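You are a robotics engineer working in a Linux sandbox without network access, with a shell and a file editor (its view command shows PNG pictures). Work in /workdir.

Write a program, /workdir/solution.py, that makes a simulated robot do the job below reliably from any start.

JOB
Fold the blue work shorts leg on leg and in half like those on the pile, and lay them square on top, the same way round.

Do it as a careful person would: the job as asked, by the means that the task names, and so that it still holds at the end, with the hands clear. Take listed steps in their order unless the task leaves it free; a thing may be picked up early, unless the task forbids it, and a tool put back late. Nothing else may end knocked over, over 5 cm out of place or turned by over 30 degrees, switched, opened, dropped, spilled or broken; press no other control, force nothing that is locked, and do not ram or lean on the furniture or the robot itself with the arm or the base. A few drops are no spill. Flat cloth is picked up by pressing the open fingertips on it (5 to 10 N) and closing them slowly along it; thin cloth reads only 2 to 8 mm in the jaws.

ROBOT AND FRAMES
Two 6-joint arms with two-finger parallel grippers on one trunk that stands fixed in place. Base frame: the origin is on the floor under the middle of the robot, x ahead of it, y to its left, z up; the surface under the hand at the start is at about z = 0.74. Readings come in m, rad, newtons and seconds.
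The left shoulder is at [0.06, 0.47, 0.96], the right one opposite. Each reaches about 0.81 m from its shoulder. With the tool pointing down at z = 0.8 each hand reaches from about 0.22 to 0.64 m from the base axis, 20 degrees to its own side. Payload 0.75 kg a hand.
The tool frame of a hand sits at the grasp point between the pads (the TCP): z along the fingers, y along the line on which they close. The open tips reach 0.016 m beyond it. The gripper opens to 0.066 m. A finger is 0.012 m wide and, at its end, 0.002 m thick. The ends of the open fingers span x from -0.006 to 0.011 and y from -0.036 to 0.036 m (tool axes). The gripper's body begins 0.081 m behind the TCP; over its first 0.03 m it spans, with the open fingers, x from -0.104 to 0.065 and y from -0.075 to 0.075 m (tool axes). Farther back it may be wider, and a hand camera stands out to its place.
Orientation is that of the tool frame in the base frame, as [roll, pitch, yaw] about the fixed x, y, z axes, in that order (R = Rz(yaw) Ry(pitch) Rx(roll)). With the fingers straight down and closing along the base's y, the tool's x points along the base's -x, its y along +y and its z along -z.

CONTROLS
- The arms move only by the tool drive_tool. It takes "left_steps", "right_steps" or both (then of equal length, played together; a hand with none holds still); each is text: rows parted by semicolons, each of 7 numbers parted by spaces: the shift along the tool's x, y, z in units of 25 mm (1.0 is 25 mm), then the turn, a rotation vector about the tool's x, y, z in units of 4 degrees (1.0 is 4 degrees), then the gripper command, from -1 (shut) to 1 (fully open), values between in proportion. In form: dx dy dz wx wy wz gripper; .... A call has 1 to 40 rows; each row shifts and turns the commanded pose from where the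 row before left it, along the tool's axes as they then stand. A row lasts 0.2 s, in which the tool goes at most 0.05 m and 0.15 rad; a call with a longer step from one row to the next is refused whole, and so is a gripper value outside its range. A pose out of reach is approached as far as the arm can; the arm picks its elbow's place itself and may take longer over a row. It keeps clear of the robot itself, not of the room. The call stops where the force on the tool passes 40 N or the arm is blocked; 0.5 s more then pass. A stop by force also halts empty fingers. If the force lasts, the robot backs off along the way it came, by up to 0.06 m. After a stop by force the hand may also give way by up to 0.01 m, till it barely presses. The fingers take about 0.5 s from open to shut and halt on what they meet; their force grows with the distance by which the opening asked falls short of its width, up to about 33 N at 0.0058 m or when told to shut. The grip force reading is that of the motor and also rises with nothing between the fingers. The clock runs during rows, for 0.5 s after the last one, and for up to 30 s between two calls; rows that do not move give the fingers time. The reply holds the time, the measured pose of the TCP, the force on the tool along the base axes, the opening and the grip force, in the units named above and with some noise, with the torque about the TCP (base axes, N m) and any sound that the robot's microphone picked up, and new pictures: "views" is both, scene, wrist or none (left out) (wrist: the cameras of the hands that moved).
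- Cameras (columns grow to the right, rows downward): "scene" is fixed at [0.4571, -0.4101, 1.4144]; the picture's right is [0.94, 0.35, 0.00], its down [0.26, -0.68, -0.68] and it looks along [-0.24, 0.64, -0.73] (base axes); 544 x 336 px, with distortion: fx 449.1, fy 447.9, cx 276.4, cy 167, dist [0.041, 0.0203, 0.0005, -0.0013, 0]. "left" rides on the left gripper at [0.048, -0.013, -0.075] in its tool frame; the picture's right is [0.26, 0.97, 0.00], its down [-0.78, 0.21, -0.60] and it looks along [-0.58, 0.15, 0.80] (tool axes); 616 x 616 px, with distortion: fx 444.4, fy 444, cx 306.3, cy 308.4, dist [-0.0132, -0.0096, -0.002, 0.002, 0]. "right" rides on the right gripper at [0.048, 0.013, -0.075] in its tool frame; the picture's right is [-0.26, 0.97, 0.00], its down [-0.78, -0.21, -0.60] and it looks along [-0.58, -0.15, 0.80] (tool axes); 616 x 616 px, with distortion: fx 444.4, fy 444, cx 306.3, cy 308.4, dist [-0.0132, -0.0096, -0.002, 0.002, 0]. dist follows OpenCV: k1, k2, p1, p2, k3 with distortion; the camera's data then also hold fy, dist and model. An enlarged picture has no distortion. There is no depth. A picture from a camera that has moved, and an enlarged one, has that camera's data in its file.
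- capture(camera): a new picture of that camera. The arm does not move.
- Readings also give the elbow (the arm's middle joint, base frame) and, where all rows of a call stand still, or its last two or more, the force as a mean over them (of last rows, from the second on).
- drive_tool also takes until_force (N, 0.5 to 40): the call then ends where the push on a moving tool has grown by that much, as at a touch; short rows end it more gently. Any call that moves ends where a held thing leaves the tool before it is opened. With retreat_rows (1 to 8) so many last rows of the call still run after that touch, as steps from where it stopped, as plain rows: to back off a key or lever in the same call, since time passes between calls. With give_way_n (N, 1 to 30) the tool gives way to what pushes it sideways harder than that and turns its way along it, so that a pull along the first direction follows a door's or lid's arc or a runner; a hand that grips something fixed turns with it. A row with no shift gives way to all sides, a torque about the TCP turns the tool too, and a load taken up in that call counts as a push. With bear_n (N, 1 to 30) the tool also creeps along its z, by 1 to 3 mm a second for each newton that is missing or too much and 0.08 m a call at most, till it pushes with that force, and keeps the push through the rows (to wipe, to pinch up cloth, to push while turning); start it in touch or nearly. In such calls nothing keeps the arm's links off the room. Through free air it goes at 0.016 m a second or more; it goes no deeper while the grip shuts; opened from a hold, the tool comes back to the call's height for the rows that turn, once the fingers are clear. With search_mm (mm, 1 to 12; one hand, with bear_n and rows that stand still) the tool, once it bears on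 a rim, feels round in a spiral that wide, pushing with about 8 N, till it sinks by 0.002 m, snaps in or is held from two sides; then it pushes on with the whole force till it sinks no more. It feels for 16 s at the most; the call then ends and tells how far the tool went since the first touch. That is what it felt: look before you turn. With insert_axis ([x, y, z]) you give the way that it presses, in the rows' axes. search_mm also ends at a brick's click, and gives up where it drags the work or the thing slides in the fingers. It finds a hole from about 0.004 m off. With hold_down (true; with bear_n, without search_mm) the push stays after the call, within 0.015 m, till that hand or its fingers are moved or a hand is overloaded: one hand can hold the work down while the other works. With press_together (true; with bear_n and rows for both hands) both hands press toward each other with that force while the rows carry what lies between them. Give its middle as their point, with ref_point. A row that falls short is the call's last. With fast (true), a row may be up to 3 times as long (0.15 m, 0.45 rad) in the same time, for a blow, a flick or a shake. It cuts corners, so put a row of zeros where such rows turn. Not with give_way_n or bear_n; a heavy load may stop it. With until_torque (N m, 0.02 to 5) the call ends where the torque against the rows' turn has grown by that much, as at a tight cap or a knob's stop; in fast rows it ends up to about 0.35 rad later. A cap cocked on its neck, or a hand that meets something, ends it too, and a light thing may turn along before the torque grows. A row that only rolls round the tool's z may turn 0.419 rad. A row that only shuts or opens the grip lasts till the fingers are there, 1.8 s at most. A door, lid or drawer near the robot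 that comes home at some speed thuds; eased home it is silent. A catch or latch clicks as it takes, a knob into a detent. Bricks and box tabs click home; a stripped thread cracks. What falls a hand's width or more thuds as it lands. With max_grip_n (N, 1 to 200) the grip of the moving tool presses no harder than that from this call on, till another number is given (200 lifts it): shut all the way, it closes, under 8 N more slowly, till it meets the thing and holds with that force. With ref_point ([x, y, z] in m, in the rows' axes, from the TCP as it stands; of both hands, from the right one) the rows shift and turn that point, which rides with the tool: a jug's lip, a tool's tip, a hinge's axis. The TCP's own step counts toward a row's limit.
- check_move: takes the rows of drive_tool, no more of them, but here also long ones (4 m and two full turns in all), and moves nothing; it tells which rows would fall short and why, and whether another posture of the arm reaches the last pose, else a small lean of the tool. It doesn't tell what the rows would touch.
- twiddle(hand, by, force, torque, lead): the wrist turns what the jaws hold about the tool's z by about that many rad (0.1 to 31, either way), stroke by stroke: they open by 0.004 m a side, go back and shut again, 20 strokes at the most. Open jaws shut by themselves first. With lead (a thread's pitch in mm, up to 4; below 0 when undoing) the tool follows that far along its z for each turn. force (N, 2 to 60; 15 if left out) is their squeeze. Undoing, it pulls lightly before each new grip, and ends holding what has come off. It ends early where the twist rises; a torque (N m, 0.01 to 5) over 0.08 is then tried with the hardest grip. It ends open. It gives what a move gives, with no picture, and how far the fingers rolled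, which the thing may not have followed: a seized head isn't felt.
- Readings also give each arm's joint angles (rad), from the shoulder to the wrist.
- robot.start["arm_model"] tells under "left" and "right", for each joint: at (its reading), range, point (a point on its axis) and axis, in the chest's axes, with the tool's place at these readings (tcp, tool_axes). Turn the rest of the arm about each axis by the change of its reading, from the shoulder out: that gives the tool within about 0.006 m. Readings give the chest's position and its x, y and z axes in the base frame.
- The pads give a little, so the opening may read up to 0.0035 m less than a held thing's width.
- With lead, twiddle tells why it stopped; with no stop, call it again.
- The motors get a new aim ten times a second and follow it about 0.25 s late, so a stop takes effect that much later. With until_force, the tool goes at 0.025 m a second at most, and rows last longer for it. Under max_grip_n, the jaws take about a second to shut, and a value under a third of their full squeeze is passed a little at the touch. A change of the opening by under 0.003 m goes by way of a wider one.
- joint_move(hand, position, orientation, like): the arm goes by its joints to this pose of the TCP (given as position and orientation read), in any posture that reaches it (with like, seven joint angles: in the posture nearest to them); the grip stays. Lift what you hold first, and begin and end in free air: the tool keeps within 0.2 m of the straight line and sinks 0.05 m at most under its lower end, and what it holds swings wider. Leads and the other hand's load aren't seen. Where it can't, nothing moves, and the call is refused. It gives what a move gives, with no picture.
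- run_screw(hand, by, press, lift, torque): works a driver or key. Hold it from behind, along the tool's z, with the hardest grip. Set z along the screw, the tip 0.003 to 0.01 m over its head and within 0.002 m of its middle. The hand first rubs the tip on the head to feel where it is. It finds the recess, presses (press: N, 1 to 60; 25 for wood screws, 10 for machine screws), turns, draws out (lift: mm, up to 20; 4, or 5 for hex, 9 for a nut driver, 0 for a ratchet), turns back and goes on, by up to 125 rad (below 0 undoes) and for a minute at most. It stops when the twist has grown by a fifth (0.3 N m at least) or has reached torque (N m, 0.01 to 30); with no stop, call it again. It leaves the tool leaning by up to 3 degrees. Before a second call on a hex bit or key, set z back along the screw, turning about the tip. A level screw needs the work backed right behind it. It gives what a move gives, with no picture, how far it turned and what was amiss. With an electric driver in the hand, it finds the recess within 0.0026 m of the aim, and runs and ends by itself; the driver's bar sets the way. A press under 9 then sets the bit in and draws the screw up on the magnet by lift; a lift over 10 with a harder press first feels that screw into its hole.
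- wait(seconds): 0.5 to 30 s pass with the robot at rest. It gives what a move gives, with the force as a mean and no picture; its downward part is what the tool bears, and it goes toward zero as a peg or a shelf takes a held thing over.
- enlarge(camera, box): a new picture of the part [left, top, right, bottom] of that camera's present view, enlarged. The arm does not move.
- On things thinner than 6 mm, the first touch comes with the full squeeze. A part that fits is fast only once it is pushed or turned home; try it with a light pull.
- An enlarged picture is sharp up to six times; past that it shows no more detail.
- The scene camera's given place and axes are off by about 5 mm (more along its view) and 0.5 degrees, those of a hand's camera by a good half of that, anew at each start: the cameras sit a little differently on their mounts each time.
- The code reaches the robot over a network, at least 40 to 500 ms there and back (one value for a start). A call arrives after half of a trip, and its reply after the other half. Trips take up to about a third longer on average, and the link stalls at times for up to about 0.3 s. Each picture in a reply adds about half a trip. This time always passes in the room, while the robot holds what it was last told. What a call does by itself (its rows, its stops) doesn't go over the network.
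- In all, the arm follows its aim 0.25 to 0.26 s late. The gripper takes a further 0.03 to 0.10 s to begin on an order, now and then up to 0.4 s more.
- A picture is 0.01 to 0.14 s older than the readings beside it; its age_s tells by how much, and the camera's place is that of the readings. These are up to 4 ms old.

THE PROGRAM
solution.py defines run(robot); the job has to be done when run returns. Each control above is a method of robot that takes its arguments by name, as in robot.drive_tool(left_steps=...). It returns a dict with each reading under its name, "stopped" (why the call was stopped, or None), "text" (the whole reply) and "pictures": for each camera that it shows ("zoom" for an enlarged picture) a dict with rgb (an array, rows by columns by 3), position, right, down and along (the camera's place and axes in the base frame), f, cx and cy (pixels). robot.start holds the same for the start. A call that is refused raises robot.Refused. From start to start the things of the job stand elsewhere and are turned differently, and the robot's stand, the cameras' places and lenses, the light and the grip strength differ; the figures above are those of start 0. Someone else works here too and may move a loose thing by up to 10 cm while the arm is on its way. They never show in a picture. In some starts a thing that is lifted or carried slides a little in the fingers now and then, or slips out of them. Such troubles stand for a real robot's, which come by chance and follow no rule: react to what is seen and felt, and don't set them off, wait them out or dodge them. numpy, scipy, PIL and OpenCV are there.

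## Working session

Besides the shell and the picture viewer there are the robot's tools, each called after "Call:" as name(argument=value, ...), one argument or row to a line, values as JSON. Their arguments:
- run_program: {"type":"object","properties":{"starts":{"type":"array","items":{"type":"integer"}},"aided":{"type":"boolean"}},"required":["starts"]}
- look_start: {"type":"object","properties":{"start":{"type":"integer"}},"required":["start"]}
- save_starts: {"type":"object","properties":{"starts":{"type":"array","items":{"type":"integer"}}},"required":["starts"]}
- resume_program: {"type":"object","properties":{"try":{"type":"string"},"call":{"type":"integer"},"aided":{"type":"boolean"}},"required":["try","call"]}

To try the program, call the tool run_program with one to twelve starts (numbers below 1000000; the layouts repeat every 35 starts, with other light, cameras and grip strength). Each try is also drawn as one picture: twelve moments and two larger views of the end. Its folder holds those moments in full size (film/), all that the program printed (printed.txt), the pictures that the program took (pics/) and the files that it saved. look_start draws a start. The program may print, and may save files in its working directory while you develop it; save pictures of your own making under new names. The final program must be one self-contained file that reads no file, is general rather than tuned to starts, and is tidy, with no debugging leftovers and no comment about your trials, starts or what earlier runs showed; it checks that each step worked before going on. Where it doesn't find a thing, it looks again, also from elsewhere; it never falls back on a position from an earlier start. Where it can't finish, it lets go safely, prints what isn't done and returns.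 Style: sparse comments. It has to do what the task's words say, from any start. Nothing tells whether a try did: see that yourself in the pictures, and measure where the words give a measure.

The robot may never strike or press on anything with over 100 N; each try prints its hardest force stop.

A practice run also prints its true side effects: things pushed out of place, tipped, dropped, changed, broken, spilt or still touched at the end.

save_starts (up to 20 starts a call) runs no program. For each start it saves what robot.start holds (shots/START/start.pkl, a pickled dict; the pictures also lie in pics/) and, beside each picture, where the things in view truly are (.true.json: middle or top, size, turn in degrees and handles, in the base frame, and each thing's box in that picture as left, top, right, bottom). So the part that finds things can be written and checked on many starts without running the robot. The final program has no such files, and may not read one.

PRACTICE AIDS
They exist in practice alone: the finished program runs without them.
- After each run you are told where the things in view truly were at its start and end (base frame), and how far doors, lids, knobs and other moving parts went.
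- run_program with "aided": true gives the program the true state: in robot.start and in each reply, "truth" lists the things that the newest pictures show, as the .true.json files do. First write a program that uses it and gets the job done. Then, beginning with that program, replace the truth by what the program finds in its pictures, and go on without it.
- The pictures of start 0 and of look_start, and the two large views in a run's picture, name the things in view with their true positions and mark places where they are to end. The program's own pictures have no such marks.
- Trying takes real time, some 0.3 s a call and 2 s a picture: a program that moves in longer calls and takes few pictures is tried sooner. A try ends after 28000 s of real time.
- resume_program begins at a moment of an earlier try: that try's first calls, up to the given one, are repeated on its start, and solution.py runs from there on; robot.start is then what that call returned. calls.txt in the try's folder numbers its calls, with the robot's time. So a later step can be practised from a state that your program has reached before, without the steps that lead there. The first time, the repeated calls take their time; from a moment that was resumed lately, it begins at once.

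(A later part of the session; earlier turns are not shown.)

View /workdir/pics/m1.png

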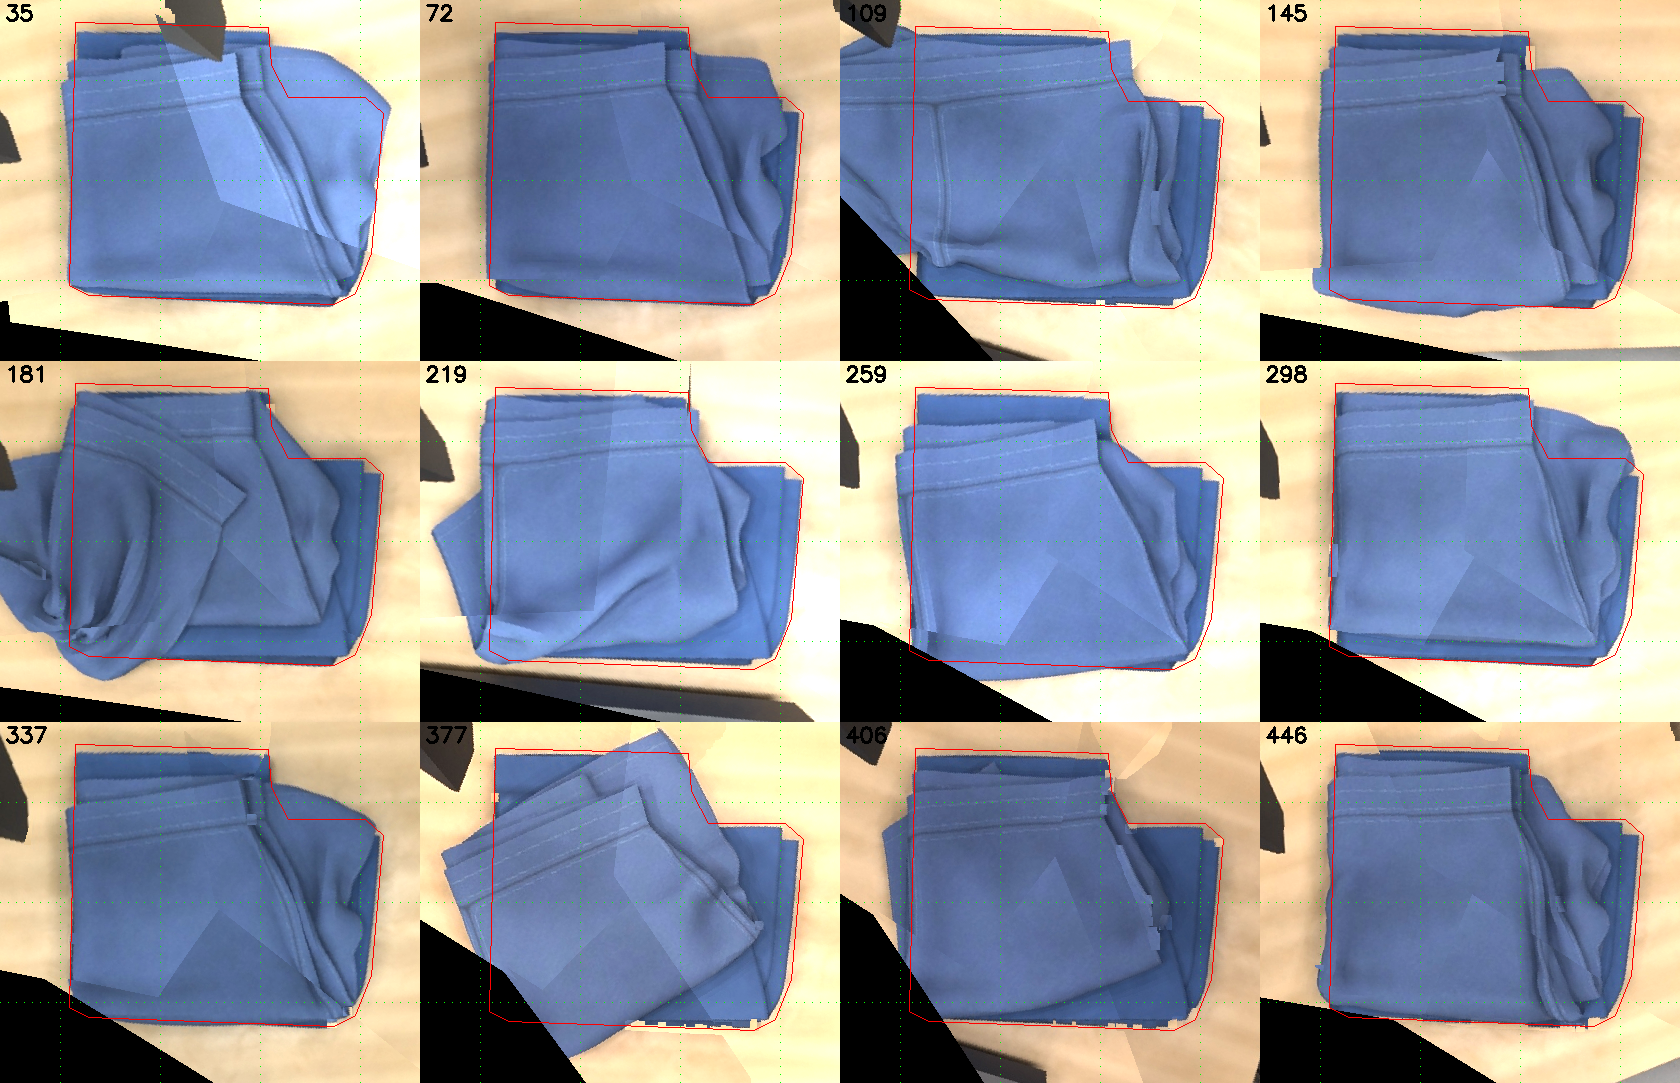

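View /workdir/pics/m.png

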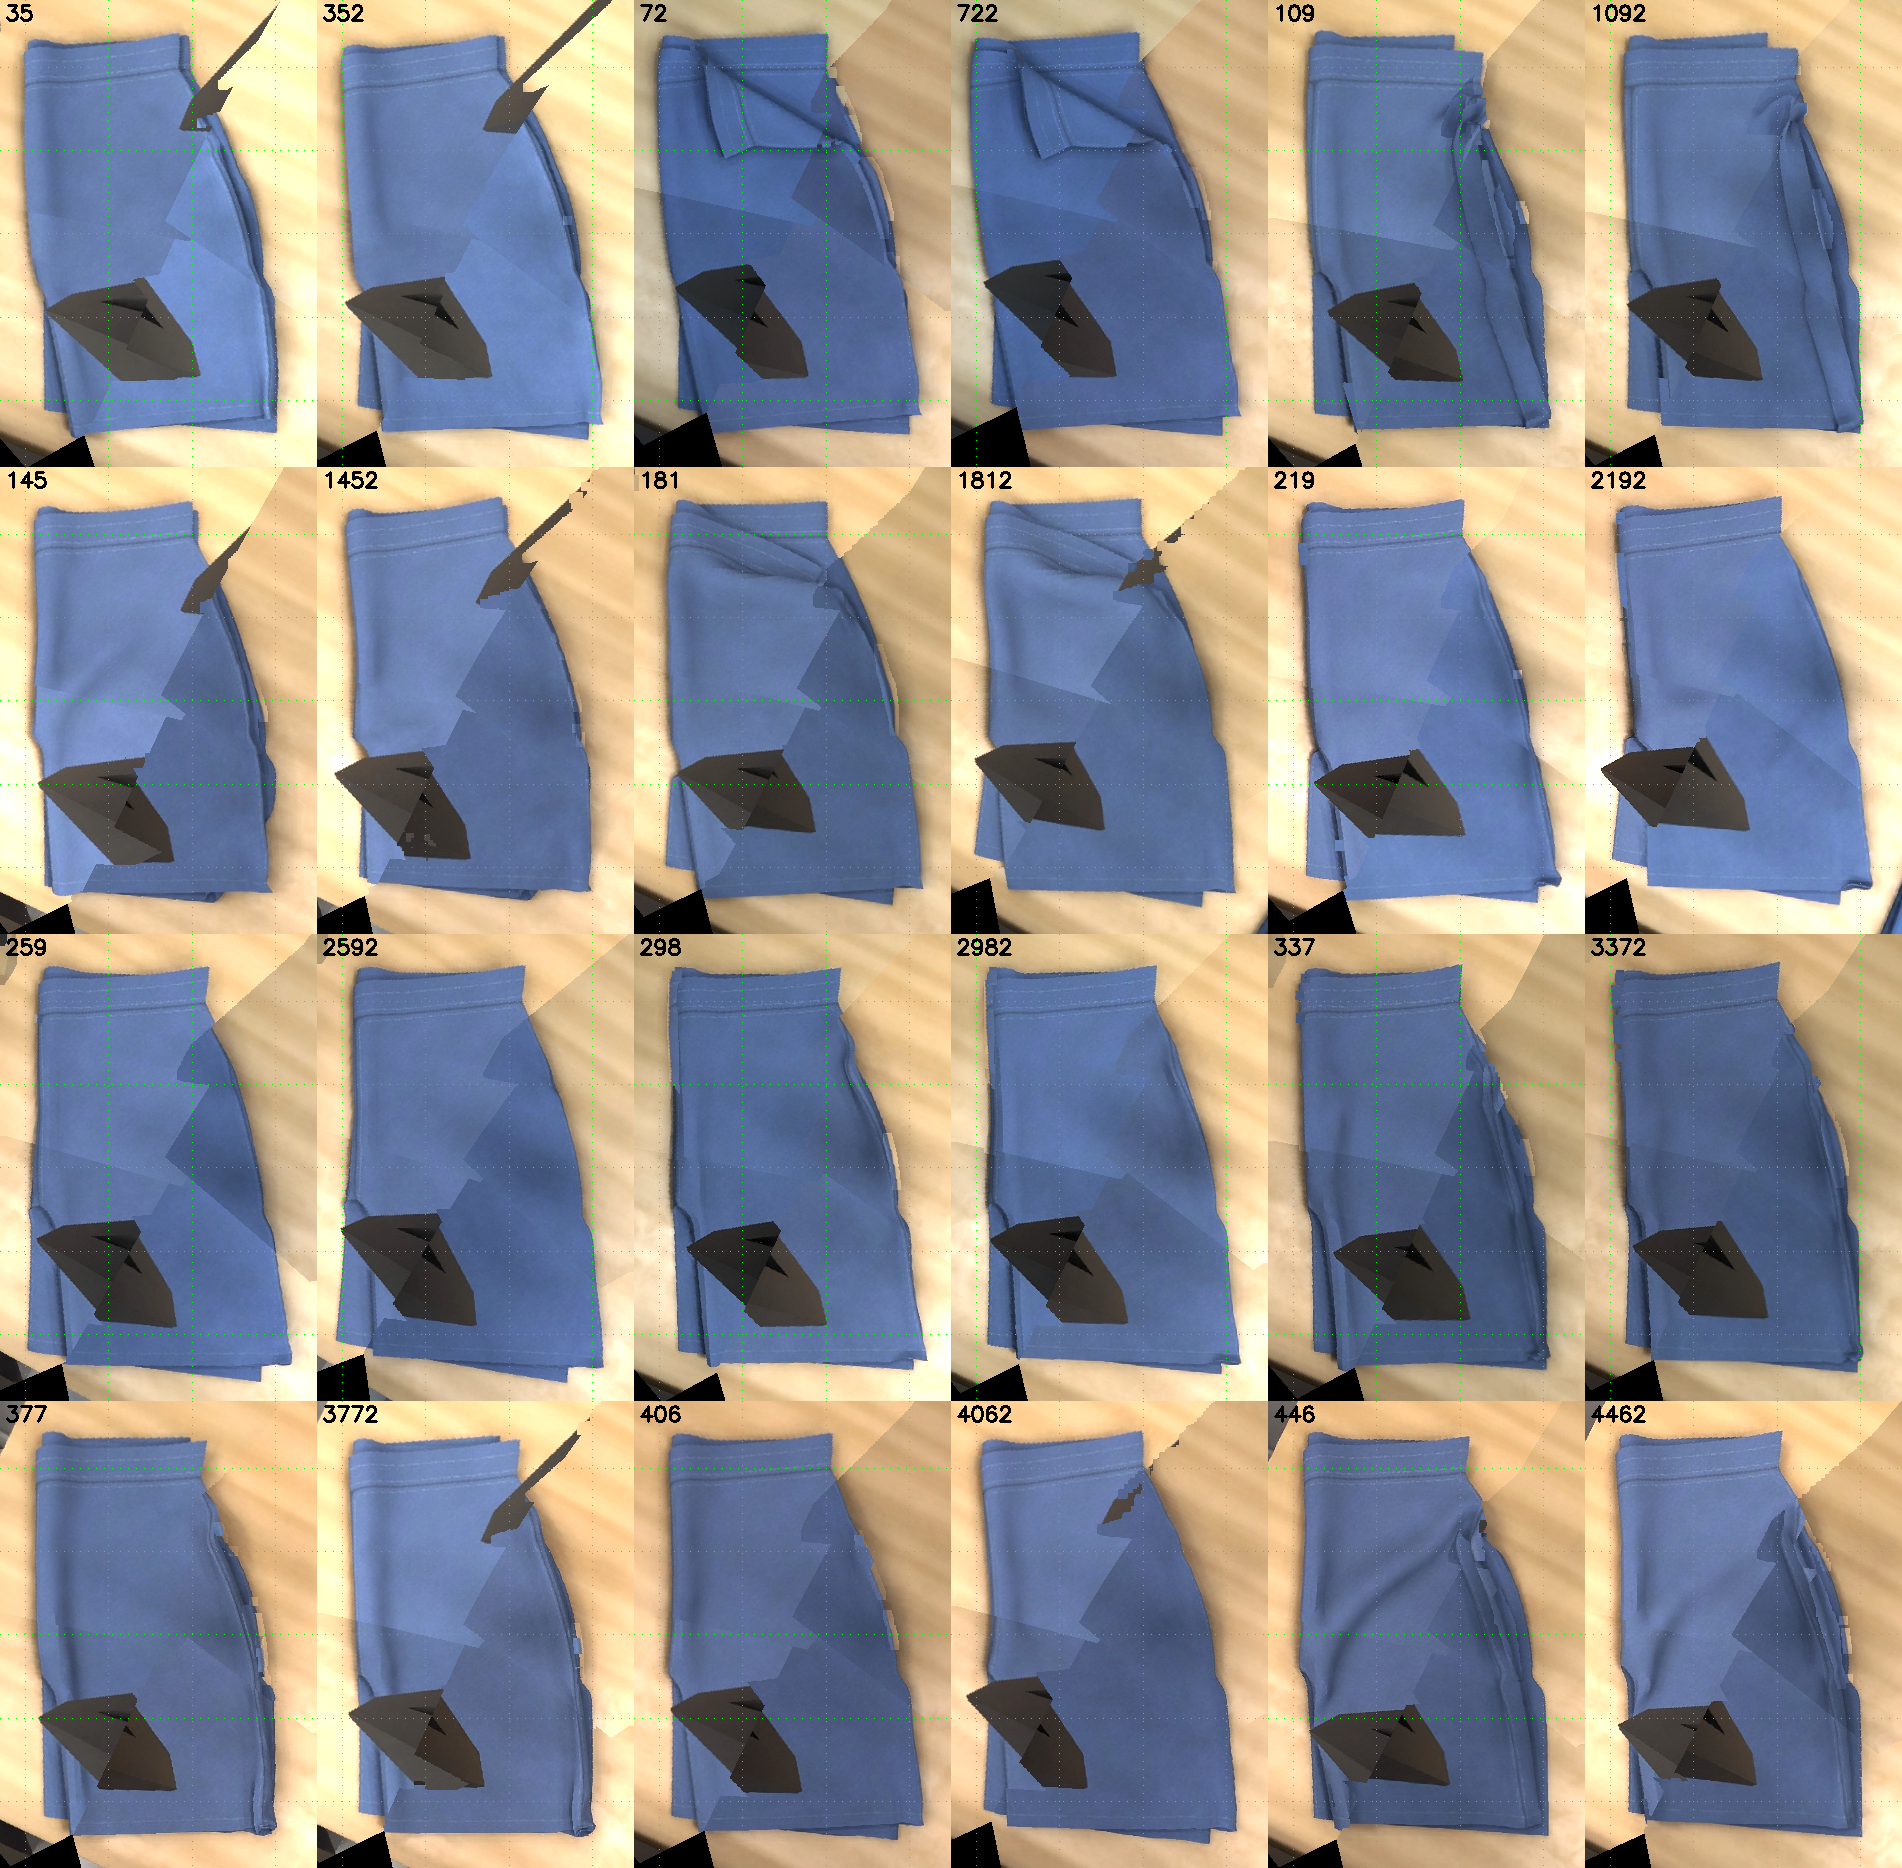

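```bash
cd /workdir; cat dev/e14.py; ls runs | tail -30
```

```text
from itertools import product
D = np.radians
STARTS = [0, 2, 4, 5, 6, 9, 14, 18, 22, 27, 21, 26]
SEAM = -0.015
FOLDED = np.array([(0.24, SEAM), (-0.05, SEAM), (-0.075, -0.017), (-0.24, -0.032), *STRIP[3:12]])
def shapes(crease):
    global CREASE, BUNDLE, CENTRE, ON_PILE
    CREASE = crease; hem = min(0.225 + 2 * crease, 0.238)
    BUNDLE = np.array([(crease - 0.005, SEAM), (crease - 0.005, -0.283), (crease + 0.06, -0.3), (hem, -0.31), (hem, -0.205), (0.24, -0.198), (0.24, SEAM)])
    CENTRE = np.array([crease / 2 + 0.105, -0.145]); ON_PILE = np.array([-0.113 - crease / 2, 0.173])
TRAIL = 0.22
W = lambda *pts: {h: [p[h] for p in pts] for h in HANDS}
def half_width(u): return np.interp(u, HALF[9:0:-1, 0], HALF[9:0:-1, 1])
def side_point(u, sign, bite):
    slope = (half_width(u + 0.02) - half_width(u - 0.02)) / 0.04
    n = np.array([-slope, sign]) / np.hypot(slope, 1); return np.array([u, sign * half_width(u)]) - bite * n, n
def sight(rig, hand, spot, height=0.4, yaw=None):
    """The pose from which the hand's camera sees this spot clear of its fingers."""
    out = heading(hand, spot); r = np.linalg.norm(spot - SHOULDER[hand][:2])
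    for back in np.arange(min(0.06, r - 0.25), 0.6, 0.02):
        R = tool(out, np.arctan2(back, height) - 0.3)
        tip = np.r_[spot - back * unit(out), TABLE + height] + R @ [-0.048, 0, 0.091]
        if rig.room(hand, tip, R) > 0.07: break
    return tip, R
def find_pile(rig, guess, outline, pose):
    views = []
    for k in range(4):
        rig.go({'right': [sight(rig, 'right', guess + [(-0.05, 0), (-0.05, 0), (0.0, -0.12), (0.0, 0.1)][k], 0.47)]}, openings={'right': 0.066}, rest=1, views='wrist')
        views += rig.views()
        plan = plan_view(views, rig.errors, PILE_TOP - 0.012) * (depth_in(outline, pose) < -0.02)
        pile, length = refine(views, rig.errors, PILE, search(plan, PILE, np.arange(-0.8, 0.81, 0.1)), z=PILE_TOP - 0.012)
        covered, bare, _ = agreement(plan, PILE, pile)
        T = [t for t in rig.last.get('truth') or [] if 'folded' in t['name']]
        say('PILE', pile, length, covered, bare, [(t['centre'], t['yaw'] + 90) for t in T][:1])
        if bare < 0.002 and covered > 0.03:
            if length > 0.7: return pile
            guess = pile[:2]
    raise GiveUp('the pile was not found')
def shift(rig, pose, end, V):
    way = within([0, 0, pose[2]], end[:2] - pose[:2])
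    u = np.clip(0.1 * way[0] / max(-way[1], 0.01), -0.15, 0.13)
    g = {'right': Grip(rig, 'right', pose, *side_point(u, -1, 0.04), 0.054, 10), 'left': Grip(rig, 'left', pose, *side_point(V['ul'], 1, 0.025), 0.04, 10)}
    rig.hover(g, (0.12, 0.025))
    for attempt in range(3):
        if rig.pinch(g, 0.02): break
        rig.release(HANDS, 0.05, 0.04)
        g['left'] = Grip(rig, 'left', pose, *side_point(V['ul'], 1, 0.03 + 0.004 * attempt), 0.048 + 0.004 * attempt, 11)
        rig.hover(g, (0.07, 0.025))
    else: raise GiveUp('no grip')
    at = lambda t, z: {h: rig.lean(h, np.r_[place(pose + (end - pose) * t, g[h].uv), z if h == 'right' else 0.76], g[h].R) for h in HANDS}
    rig.go(W(at(0.1, 0.82), at(1.0, 0.82), at(1.0, 0.79)), step=0.025)
    rig.release(['right'])
    rig.go({'right': [rig.lean('right', (0.31, -0.06, 1.0), tool(1.4, -0.1))]}, openings={'right': 0.066}, rest=1, views='wrist')
    pose, n = refine(rig.views(), rig.errors, FLAT, end, keep=lambda uv: (uv[:, 1] > 0) & (uv[:, 0] < 0)); say('AFTER SHIFT', pose, n, place(pose, (-0.24, 0.317)))
    return pose, g['left']
def fold(rig, pose, held, V):
    end, a, extra = np.array(V['back'][0]), *V['back'][1:]
    g = {'right': Grip(rig, 'right', pose, (-0.215, 0.298), unit(np.pi + 0.12), 0.04, 9)}
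    for attempt in range(2):
        rig.hover(g, (0.1, 0.025)[attempt:])
        if rig.pinch(g, 0.02): break
        rig.hover(g, (0.025,))
    else: raise GiveUp('no grip')
    g['left'] = held
    span = np.linalg.norm(g['left'].uv - g['right'].uv) + V['stretch']
    def at(frame, shape, tilt=None):
        P = {}
        for h in HANDS:
            v, z = shape(g[h].uv[1]); P[h] = np.r_[place(frame, [g[h].uv[0], v * (1 if v > 0 else 0.975 if h == 'right' else 1.02)]), TABLE + 0.012 + z]
        l, r = P['left'], P['right']
        for _ in range(8):
            gap = (span / np.linalg.norm(l - r) - 1) * (l - r) * [0.5, 0.5, 0]
            l += gap; r -= gap
            r[0] = max(r[0], 0.205); d = r - SHOULDER['right']; r[1] = min(r[1], -0.47 + np.sqrt(0.76 ** 2 - d[0] ** 2 - d[2] ** 2))
            while np.linalg.norm((l - SHOULDER['left'])[:2]) > 0.738: l[:2] += 0.002 * unit(frame[2] + np.pi / 2)
        return {'left': rig.lean('left', l, turn(UP * (frame[2] - pose[2])) @ held.R),
                'right': rig.lean('right', r, g['right'].R if tilt is None else tool(np.pi / 2 + frame[2], tilt))}
    hang = lambda a, e=0.0: lambda s: (a * np.arcsinh((s + e) / a) - e, np.hypot(a, s + e) - a)
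    arc = lambda q: lambda s: (-q * s, s * np.interp(q, (0, 0.12, 0.2, 0.45, 0.72, 0.88, 1), (0.96, 0.84, 0.78, 0.58, 0.36, 0.19, 0.02)))
    rig.go(W(at(pose, hang(0.6)), at(pose, hang(0.15)), at(0.6 * pose + 0.4 * end, hang(a, extra)), at(end, hang(a, extra))), step=0.025, views='both')
    frame = end + [-0.01, -0.02, 0.17]
    rig.go(W(at(frame, hang(0.05, extra / 3)), at(frame, arc(0)), at(frame, arc(0.12)), at(frame, arc(0.2))), step=0.03, views='both')
    views = [v for v in rig.views() if v.name == 'left']; lying = lambda uv: uv[:, 1] < -0.06
    frame, n = refine(views, rig.errors, STRIP, frame, keep=lying, gates=(0.05, 0.03, 0.015, 0.008)); say('TOP', frame, n, {h: rig.width(h) for h in HANDS})
    rig.go(W(at(frame, arc(0.45), 0.1), at(frame, arc(0.72), -0.35)), step=0.03, views='both')
    views += [v for v in rig.views() if v.name in HANDS]
    frame, n = refine(views, rig.errors, STRIP, frame, keep=lying, gates=(0.05, 0.03, 0.015, 0.008)); say('LATE', frame, n)
    rig.go(W(at(frame, arc(0.88), V['tilt'] - 0.3), at(frame, arc(1.0), V['tilt'])), step=0.025, views='both')
    say('PLACED', {h: (within(frame, rig.at(h)[0][:2]), g[h].uv, rig.width(h)) for h in HANDS}, np.linalg.norm(rig.at('left')[0] - rig.at('right')[0]) - span + V['stretch'])
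    hem = within(frame, rig.at('right')[0][:2])
    if V['hem'] == 'spread':
        k = Grip(rig, 'right', frame, hem + [0.004, 0], (-1.0, 0), 0.045, 6, tilt=0.3); rig.rebase('right'); rig.spread({'right': k})
    else: rig.release(['right'], 0.05, back=np.r_[-0.022 * unit(frame[2]), 0])
    rig.release(['left'])
    views = outlook(rig, 0.36, 0.2, 1.08, -0.7, -0.25, 0.02) + outlook(rig, 0.5, 0.15, 1.02, 0.0, -0.35, 0.05)
    strip, n = refine(views, rig.errors, FOLDED, frame); fit = agreement(plan_view(views, rig.errors), FOLDED, strip); say('STRIP', strip, n, fit * 1e4)
    mark('strip', strip, 2)
    k = {'right': Grip(rig, 'right', strip, (-0.03, -0.183), (0, -1.0), 0.066, V['comb'], level=TABLE + 0.003)}
    rig.go({'right': [k['right'].pose(z, 1) for z in (0.12, 0.035)]}, openings={'right': 0.0}, views='wrist'); rig.rebase('right'); rig.spread(k)
    views = outlook(rig, 0.5, 0.15, 1.02, 0.0, -0.35, 0.05) + outlook(rig, 0.36, 0.2, 1.08, -0.7, -0.25, 0.02)
    strip, n = refine(views, rig.errors, FOLDED, strip); fit = agreement(plan_view(views, rig.errors), FOLDED, strip); say('STRIP', strip, n, fit * 1e4); mark('strip_2', strip, 2)
    if fit[2] > 0.004: raise GiveUp('bad strip')
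    return strip
def side_edge(views, errors, pose, u, expected):
    """Where the right-hand edge lies at u."""
    found = []
    for view in views:
        points, normals, _ = view.edge(errors, TABLE + 0.005)
        uv, out = within(pose, points), within([0, 0, pose[2]], normals)
        found += list(uv[(np.abs(uv[:, 0] - u) < 0.035) & (np.abs(uv[:, 1] - expected) < 0.06) & (out[:, 1] < -0.6), 1])
    say('EDGE', len(found), expected, np.round(np.percentile(found, [10, 50, 90]), 3) if found else None)
    return np.median(found) if len(found) > 4 else expected
def lay_site(target, ends):
    """Where to lay the bundle: beside the pile, in reach, and facing the way it will be drawn."""
    pile = place(target, PILE - ON_PILE); angle = 0.5 * target[2] - 0.06
    for far in np.arange(0.3, 0.8, 0.01):
        x, y = target[:2] + far * unit(target[2] + np.pi / 2)
        least = 0.265 - min(place([0, 0, angle], p)[0] for p in ends.values())
        for x in np.arange(min(max(x, least), 0.43), max(least, min(x - 0.02, 0.41)) - 0.001, -0.01):
            site = np.array([x, y, angle]); laid = place(site + [0, 0, 0.08], BUNDLE)
            reach = [np.linalg.norm(place(site, ends['left'] + [du, 0]) - SHOULDER['left'][:2]) for du in (0, 0.24)]
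            if reach[0] < 0.68 and reach[1] < 0.75 and offset(laid, pile)[0].min() > 0.045 and offset(pile, laid)[0].min() > 0.045: return site
    return np.array([0.38, 0.14, angle])
def halve(rig, strip, target, V):
    g = {h: Grip(rig, h, strip, (CREASE, v), (1.0, 0), 0.066, 15, 0.5, tilt=0.3) for h, v in zip(HANDS, (SEAM - 0.025, -0.248))}
    site = lay_site(target, {h: g[h].uv + [0.02, 0] for h in HANDS}); say('LAY AT', site, within(target, site[:2]), 'target', target)
    rig.hover(g, (0.12, 0.035), views='wrist'); rig.pinch(g, 0.065, views='both')
    def at(frame, u, z): return {h: rig.lean(h, np.r_[place(frame, g[h].uv + [u, 0.003 * s]), TABLE + z], turn(UP * (frame[2] - strip[2])) @ g[h].R) for h, s in zip(HANDS, (1, -1))}
    rig.go(W(at(strip, 0, 0.27), at(site, 0.26, 0.27), at(site, 0.26, 0.25)), step=0.025, rest=2, views='both')
    rig.go(W(at(site, 0.2, 0.185), at(site, 0.125, 0.12), at(site, 0.04, 0.05), at(site, 0.02, 0.024)), step=0.02)
    rig.release(HANDS, 0.03)
    mid = place(site, (0.11, -0.16))
    views = outlook(rig, mid[0] - 0.08, 0.19, 1.06, -0.9, -0.2, mid[1] + 0.03) + outlook(rig, mid[0], 0.14, 1.04, 0.0, -0.35, mid[1] + 0.05)
    pose, n = refine(views, rig.errors, BUNDLE, site, z=TABLE + 0.012, keep=lambda uv: uv[:, 1] > -0.2); say('BUNDLE', pose, n, within(site, pose[:2]), agreement(plan_view(views, rig.errors), BUNDLE, pose) * 1e4)
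    mark('bundle', pose, 2)
    return pose, views
def towed(pose, uv, path):
    """The angle into which the bundle trails as its point uv is drawn along the path."""
    axle = place(pose, uv + TRAIL * unit(bearing(CENTRE - uv)))
    for p in path: axle = p + TRAIL * unit(bearing(axle - p))
    return wrap(bearing(axle - p) - bearing(CENTRE - uv))
def tow_path(pose, uv, target):
    a, b = place(pose, uv), place(target, uv); t = np.linspace(0, 1, 41)[:, None]
    limit = min(0.09, 0.25 * np.linalg.norm(b - a))
    paths = [a + (b - a) * t + bow * np.sin(np.pi * t ** 1.3) * unit(target[2]) for bow in np.linspace(-limit, limit, 37)]
    return min(paths, key=lambda path: abs(towed(pose, uv, path) - target[2]))
def stack(rig, pose, views, pile, V):
    rig.go({'left': [sight(rig, 'left', place(pose, (0.08, 0.03)))]})
    pile = find_pile(rig, pile[:2], BUNDLE, pose); target = np.r_[place(pile, ON_PILE), pile[2]]; KEEP['target'] = target
    miss = lambda uv: abs(towed(pose, uv, np.linspace(place(pose, uv), place(target, uv), 41)) - target[2])
    u = min(np.arange(0.085, 0.126, 0.01), key=lambda u: miss(np.array([u, -0.24])) + 4 * abs(u - 0.115)); say('U', u); edge = side_edge(views, rig.errors, pose, u, -0.31); KEEP['on'] = ON_PILE
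    if V['tow'] == 'V': g = Grip(rig, 'right', pose, (u, edge + 0.073), (0, -1.0), 0.062, 14)
    elif V['tow'] == 'W': g = Grip(rig, 'right', pose, (u, edge + 0.042), (0, -1.0), 0.062, 14, 0.5)
    else: g = Grip(rig, 'right', pose, (u, edge + 0.044), (0, -1.0), 0.06, 10, roll=D(8), grow=D(25))
    rig.hover({'right': g}, (0.13, 0.035), views='wrist'); rig.pinch({'right': g}, 0.02)
    at = lambda p, z, angle: rig.lean('right', np.r_[p, z], turn(UP * (angle - pose[2])) @ g.R)
    rig.go({'right': [at(place(pose, g.uv + [0, 0.025]), 0.8, pose[2])]}, step=0.02, views='wrist')
    if V['tow'] == 'W': g.uv = g.uv + [0, 0.028]
    now, uv = pose, g.uv; last = place(target, g.uv)
    for left in (0.3, 0.18, 0.09, 0.0):
        if np.linalg.norm(place(now, uv) - place(target, uv)) < left + 0.06 and left: continue
        path = tow_path(now, uv, target); rest = np.linalg.norm(path - path[-1], axis=1)
        way = path[rest >= left][1:]; way = way[::-4][::-1]; angle = towed(now, uv, path[rest >= left])
        ahead = np.r_[way[-1] - place([0, 0, angle], uv), angle]
        say('TOW', way[0], way[-1], 'bow', np.round(np.abs(within([*path[0], bearing(path[-1] - path[0])], path)[:, 1]).max(), 3), 'expect', ahead, 'final', towed(now, uv, path) - target[2])
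        rig.go({'right': [at(p, TABLE + V['h'], angle) for p in way], 'left': [sight(rig, 'left', place(ahead, (0.1, -0.1)))]}, step=0.025, rest=1, views='both')
        if left:
            off_pile = lambda q: (q[:, 1] > -0.14) & (offset(place(ahead, q), place(pile, PILE))[0] > 0.02)
            seen, n = refine([v for v in rig.views() if v.name == 'left'], rig.errors, BUNDLE, ahead, z=TABLE + 0.014, keep=off_pile)
            held = rig.at('right')[0][:2]
            say('SEEN', seen, n, 'uv', within(seen, held), rig.width('right'))
            if n > 0.25: now, uv = seen, within(seen, held)
            else: now = ahead
            uv = np.array([np.clip(uv[0], g.uv[0] - 0.03, g.uv[0] + 0.03), np.clip(uv[1], g.uv[1] - 0.02, g.uv[1] + 0.03)])
            now = np.r_[held - place([0, 0, now[2]], uv), now[2]]
    if V['end'] == 'press':
        end = Grip(rig, 'right', target, g.uv + [0, -0.005], (0, -1.0), 0.066, 10, level=PILE_TOP - 0.002, roll=-0.1)
        rig.go({'right': [end.pose(0.02, 1)]}, step=0.02); rig.spread({'right': end})
    else:
        end = Grip(rig, 'right', target, g.uv + [0, -0.004], (0, -1.0), 0.066, 6, level=PILE_TOP); z = V['end']
        rig.go({'right': [end.pose(z, 1)]}, step=0.02)
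        rig.play({'right': [rig.command('right', end.pose(z, s)) for s in (0.75, 0.5, 0.25, 0, 0)]}, {'right': [end.width(s) for s in (0.75, 0.5, 0.25, 0, 0)]})
        rig.go({'right': [end.pose(z + 0.07)]}, step=0.02)
    rig.go({'left': [rig.lean('left', (0.35, 0.2, 1.05), tool(-0.7))]})
    for d in ((-0.07, 0.0), (0.03, 0.1), (0.03, -0.1)): final_look(rig, pile[:2] + d)
    mark('target', target, 3)
def final_look(rig, spot):
    rig.go({'right': [sight(rig, 'right', spot, 0.47)]}, openings={'right': 0.066}, rest=1, views='wrist')
def run(robot):
    rig = Rig(robot); t0 = time.time(); i = STARTS.index(which(robot)) if which(robot) in STARTS else which(robot) % 12; say('layout', which(robot))
    V = dict(stretch=0.006, ul=(0.105, 0.135)[i // 3 % 2], back=((0.43, 0.21, 0.15), 0.085, 0.15), tilt=(0.4, 0.8)[i // 6], comb=(3, 6)[i // 2 % 2],
             hem=('spread', 'back')[i % 2], tow='WV'[(i + i // 6) % 2], u=0.115, h=0.082, crease=(0.008, 0.0)[(i // 4 + i // 2) % 2], end=('press', 0.015, 0.035)[i % 3]); say(V); shapes(V['crease'])
    try:
        pose = survey(rig)
        pile = find_pile(rig, np.array([0.41, -0.52]), FLAT, pose)
        pose, held = shift(rig, pose, np.array([0.525, min(-0.125, pose[1] - 0.01), 0.03]), V)
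        strip = fold(rig, pose, held, V)
        bundle, views = halve(rig, strip, np.r_[place(pile, ON_PILE), pile[2]], V)
        stack(rig, bundle, views, pile, V)
    except GiveUp as e: print('QUIT', e)
    finally: print('real', round(time.time() - t0), 'sim', rig.last['time_s']); dump()
015_start21
015_start24
015_start26
015_start3
015_start31
015_start7
016_start10
016_start11
016_start12
016_start17
016_start19
016_start20
016_start21
016_start24
016_start26
016_start3
016_start31
016_start7
017_start109
017_start145
017_start181
017_start219
017_start259
017_start298
017_start337
017_start35
017_start377
017_start406
017_start446
017_start72
```

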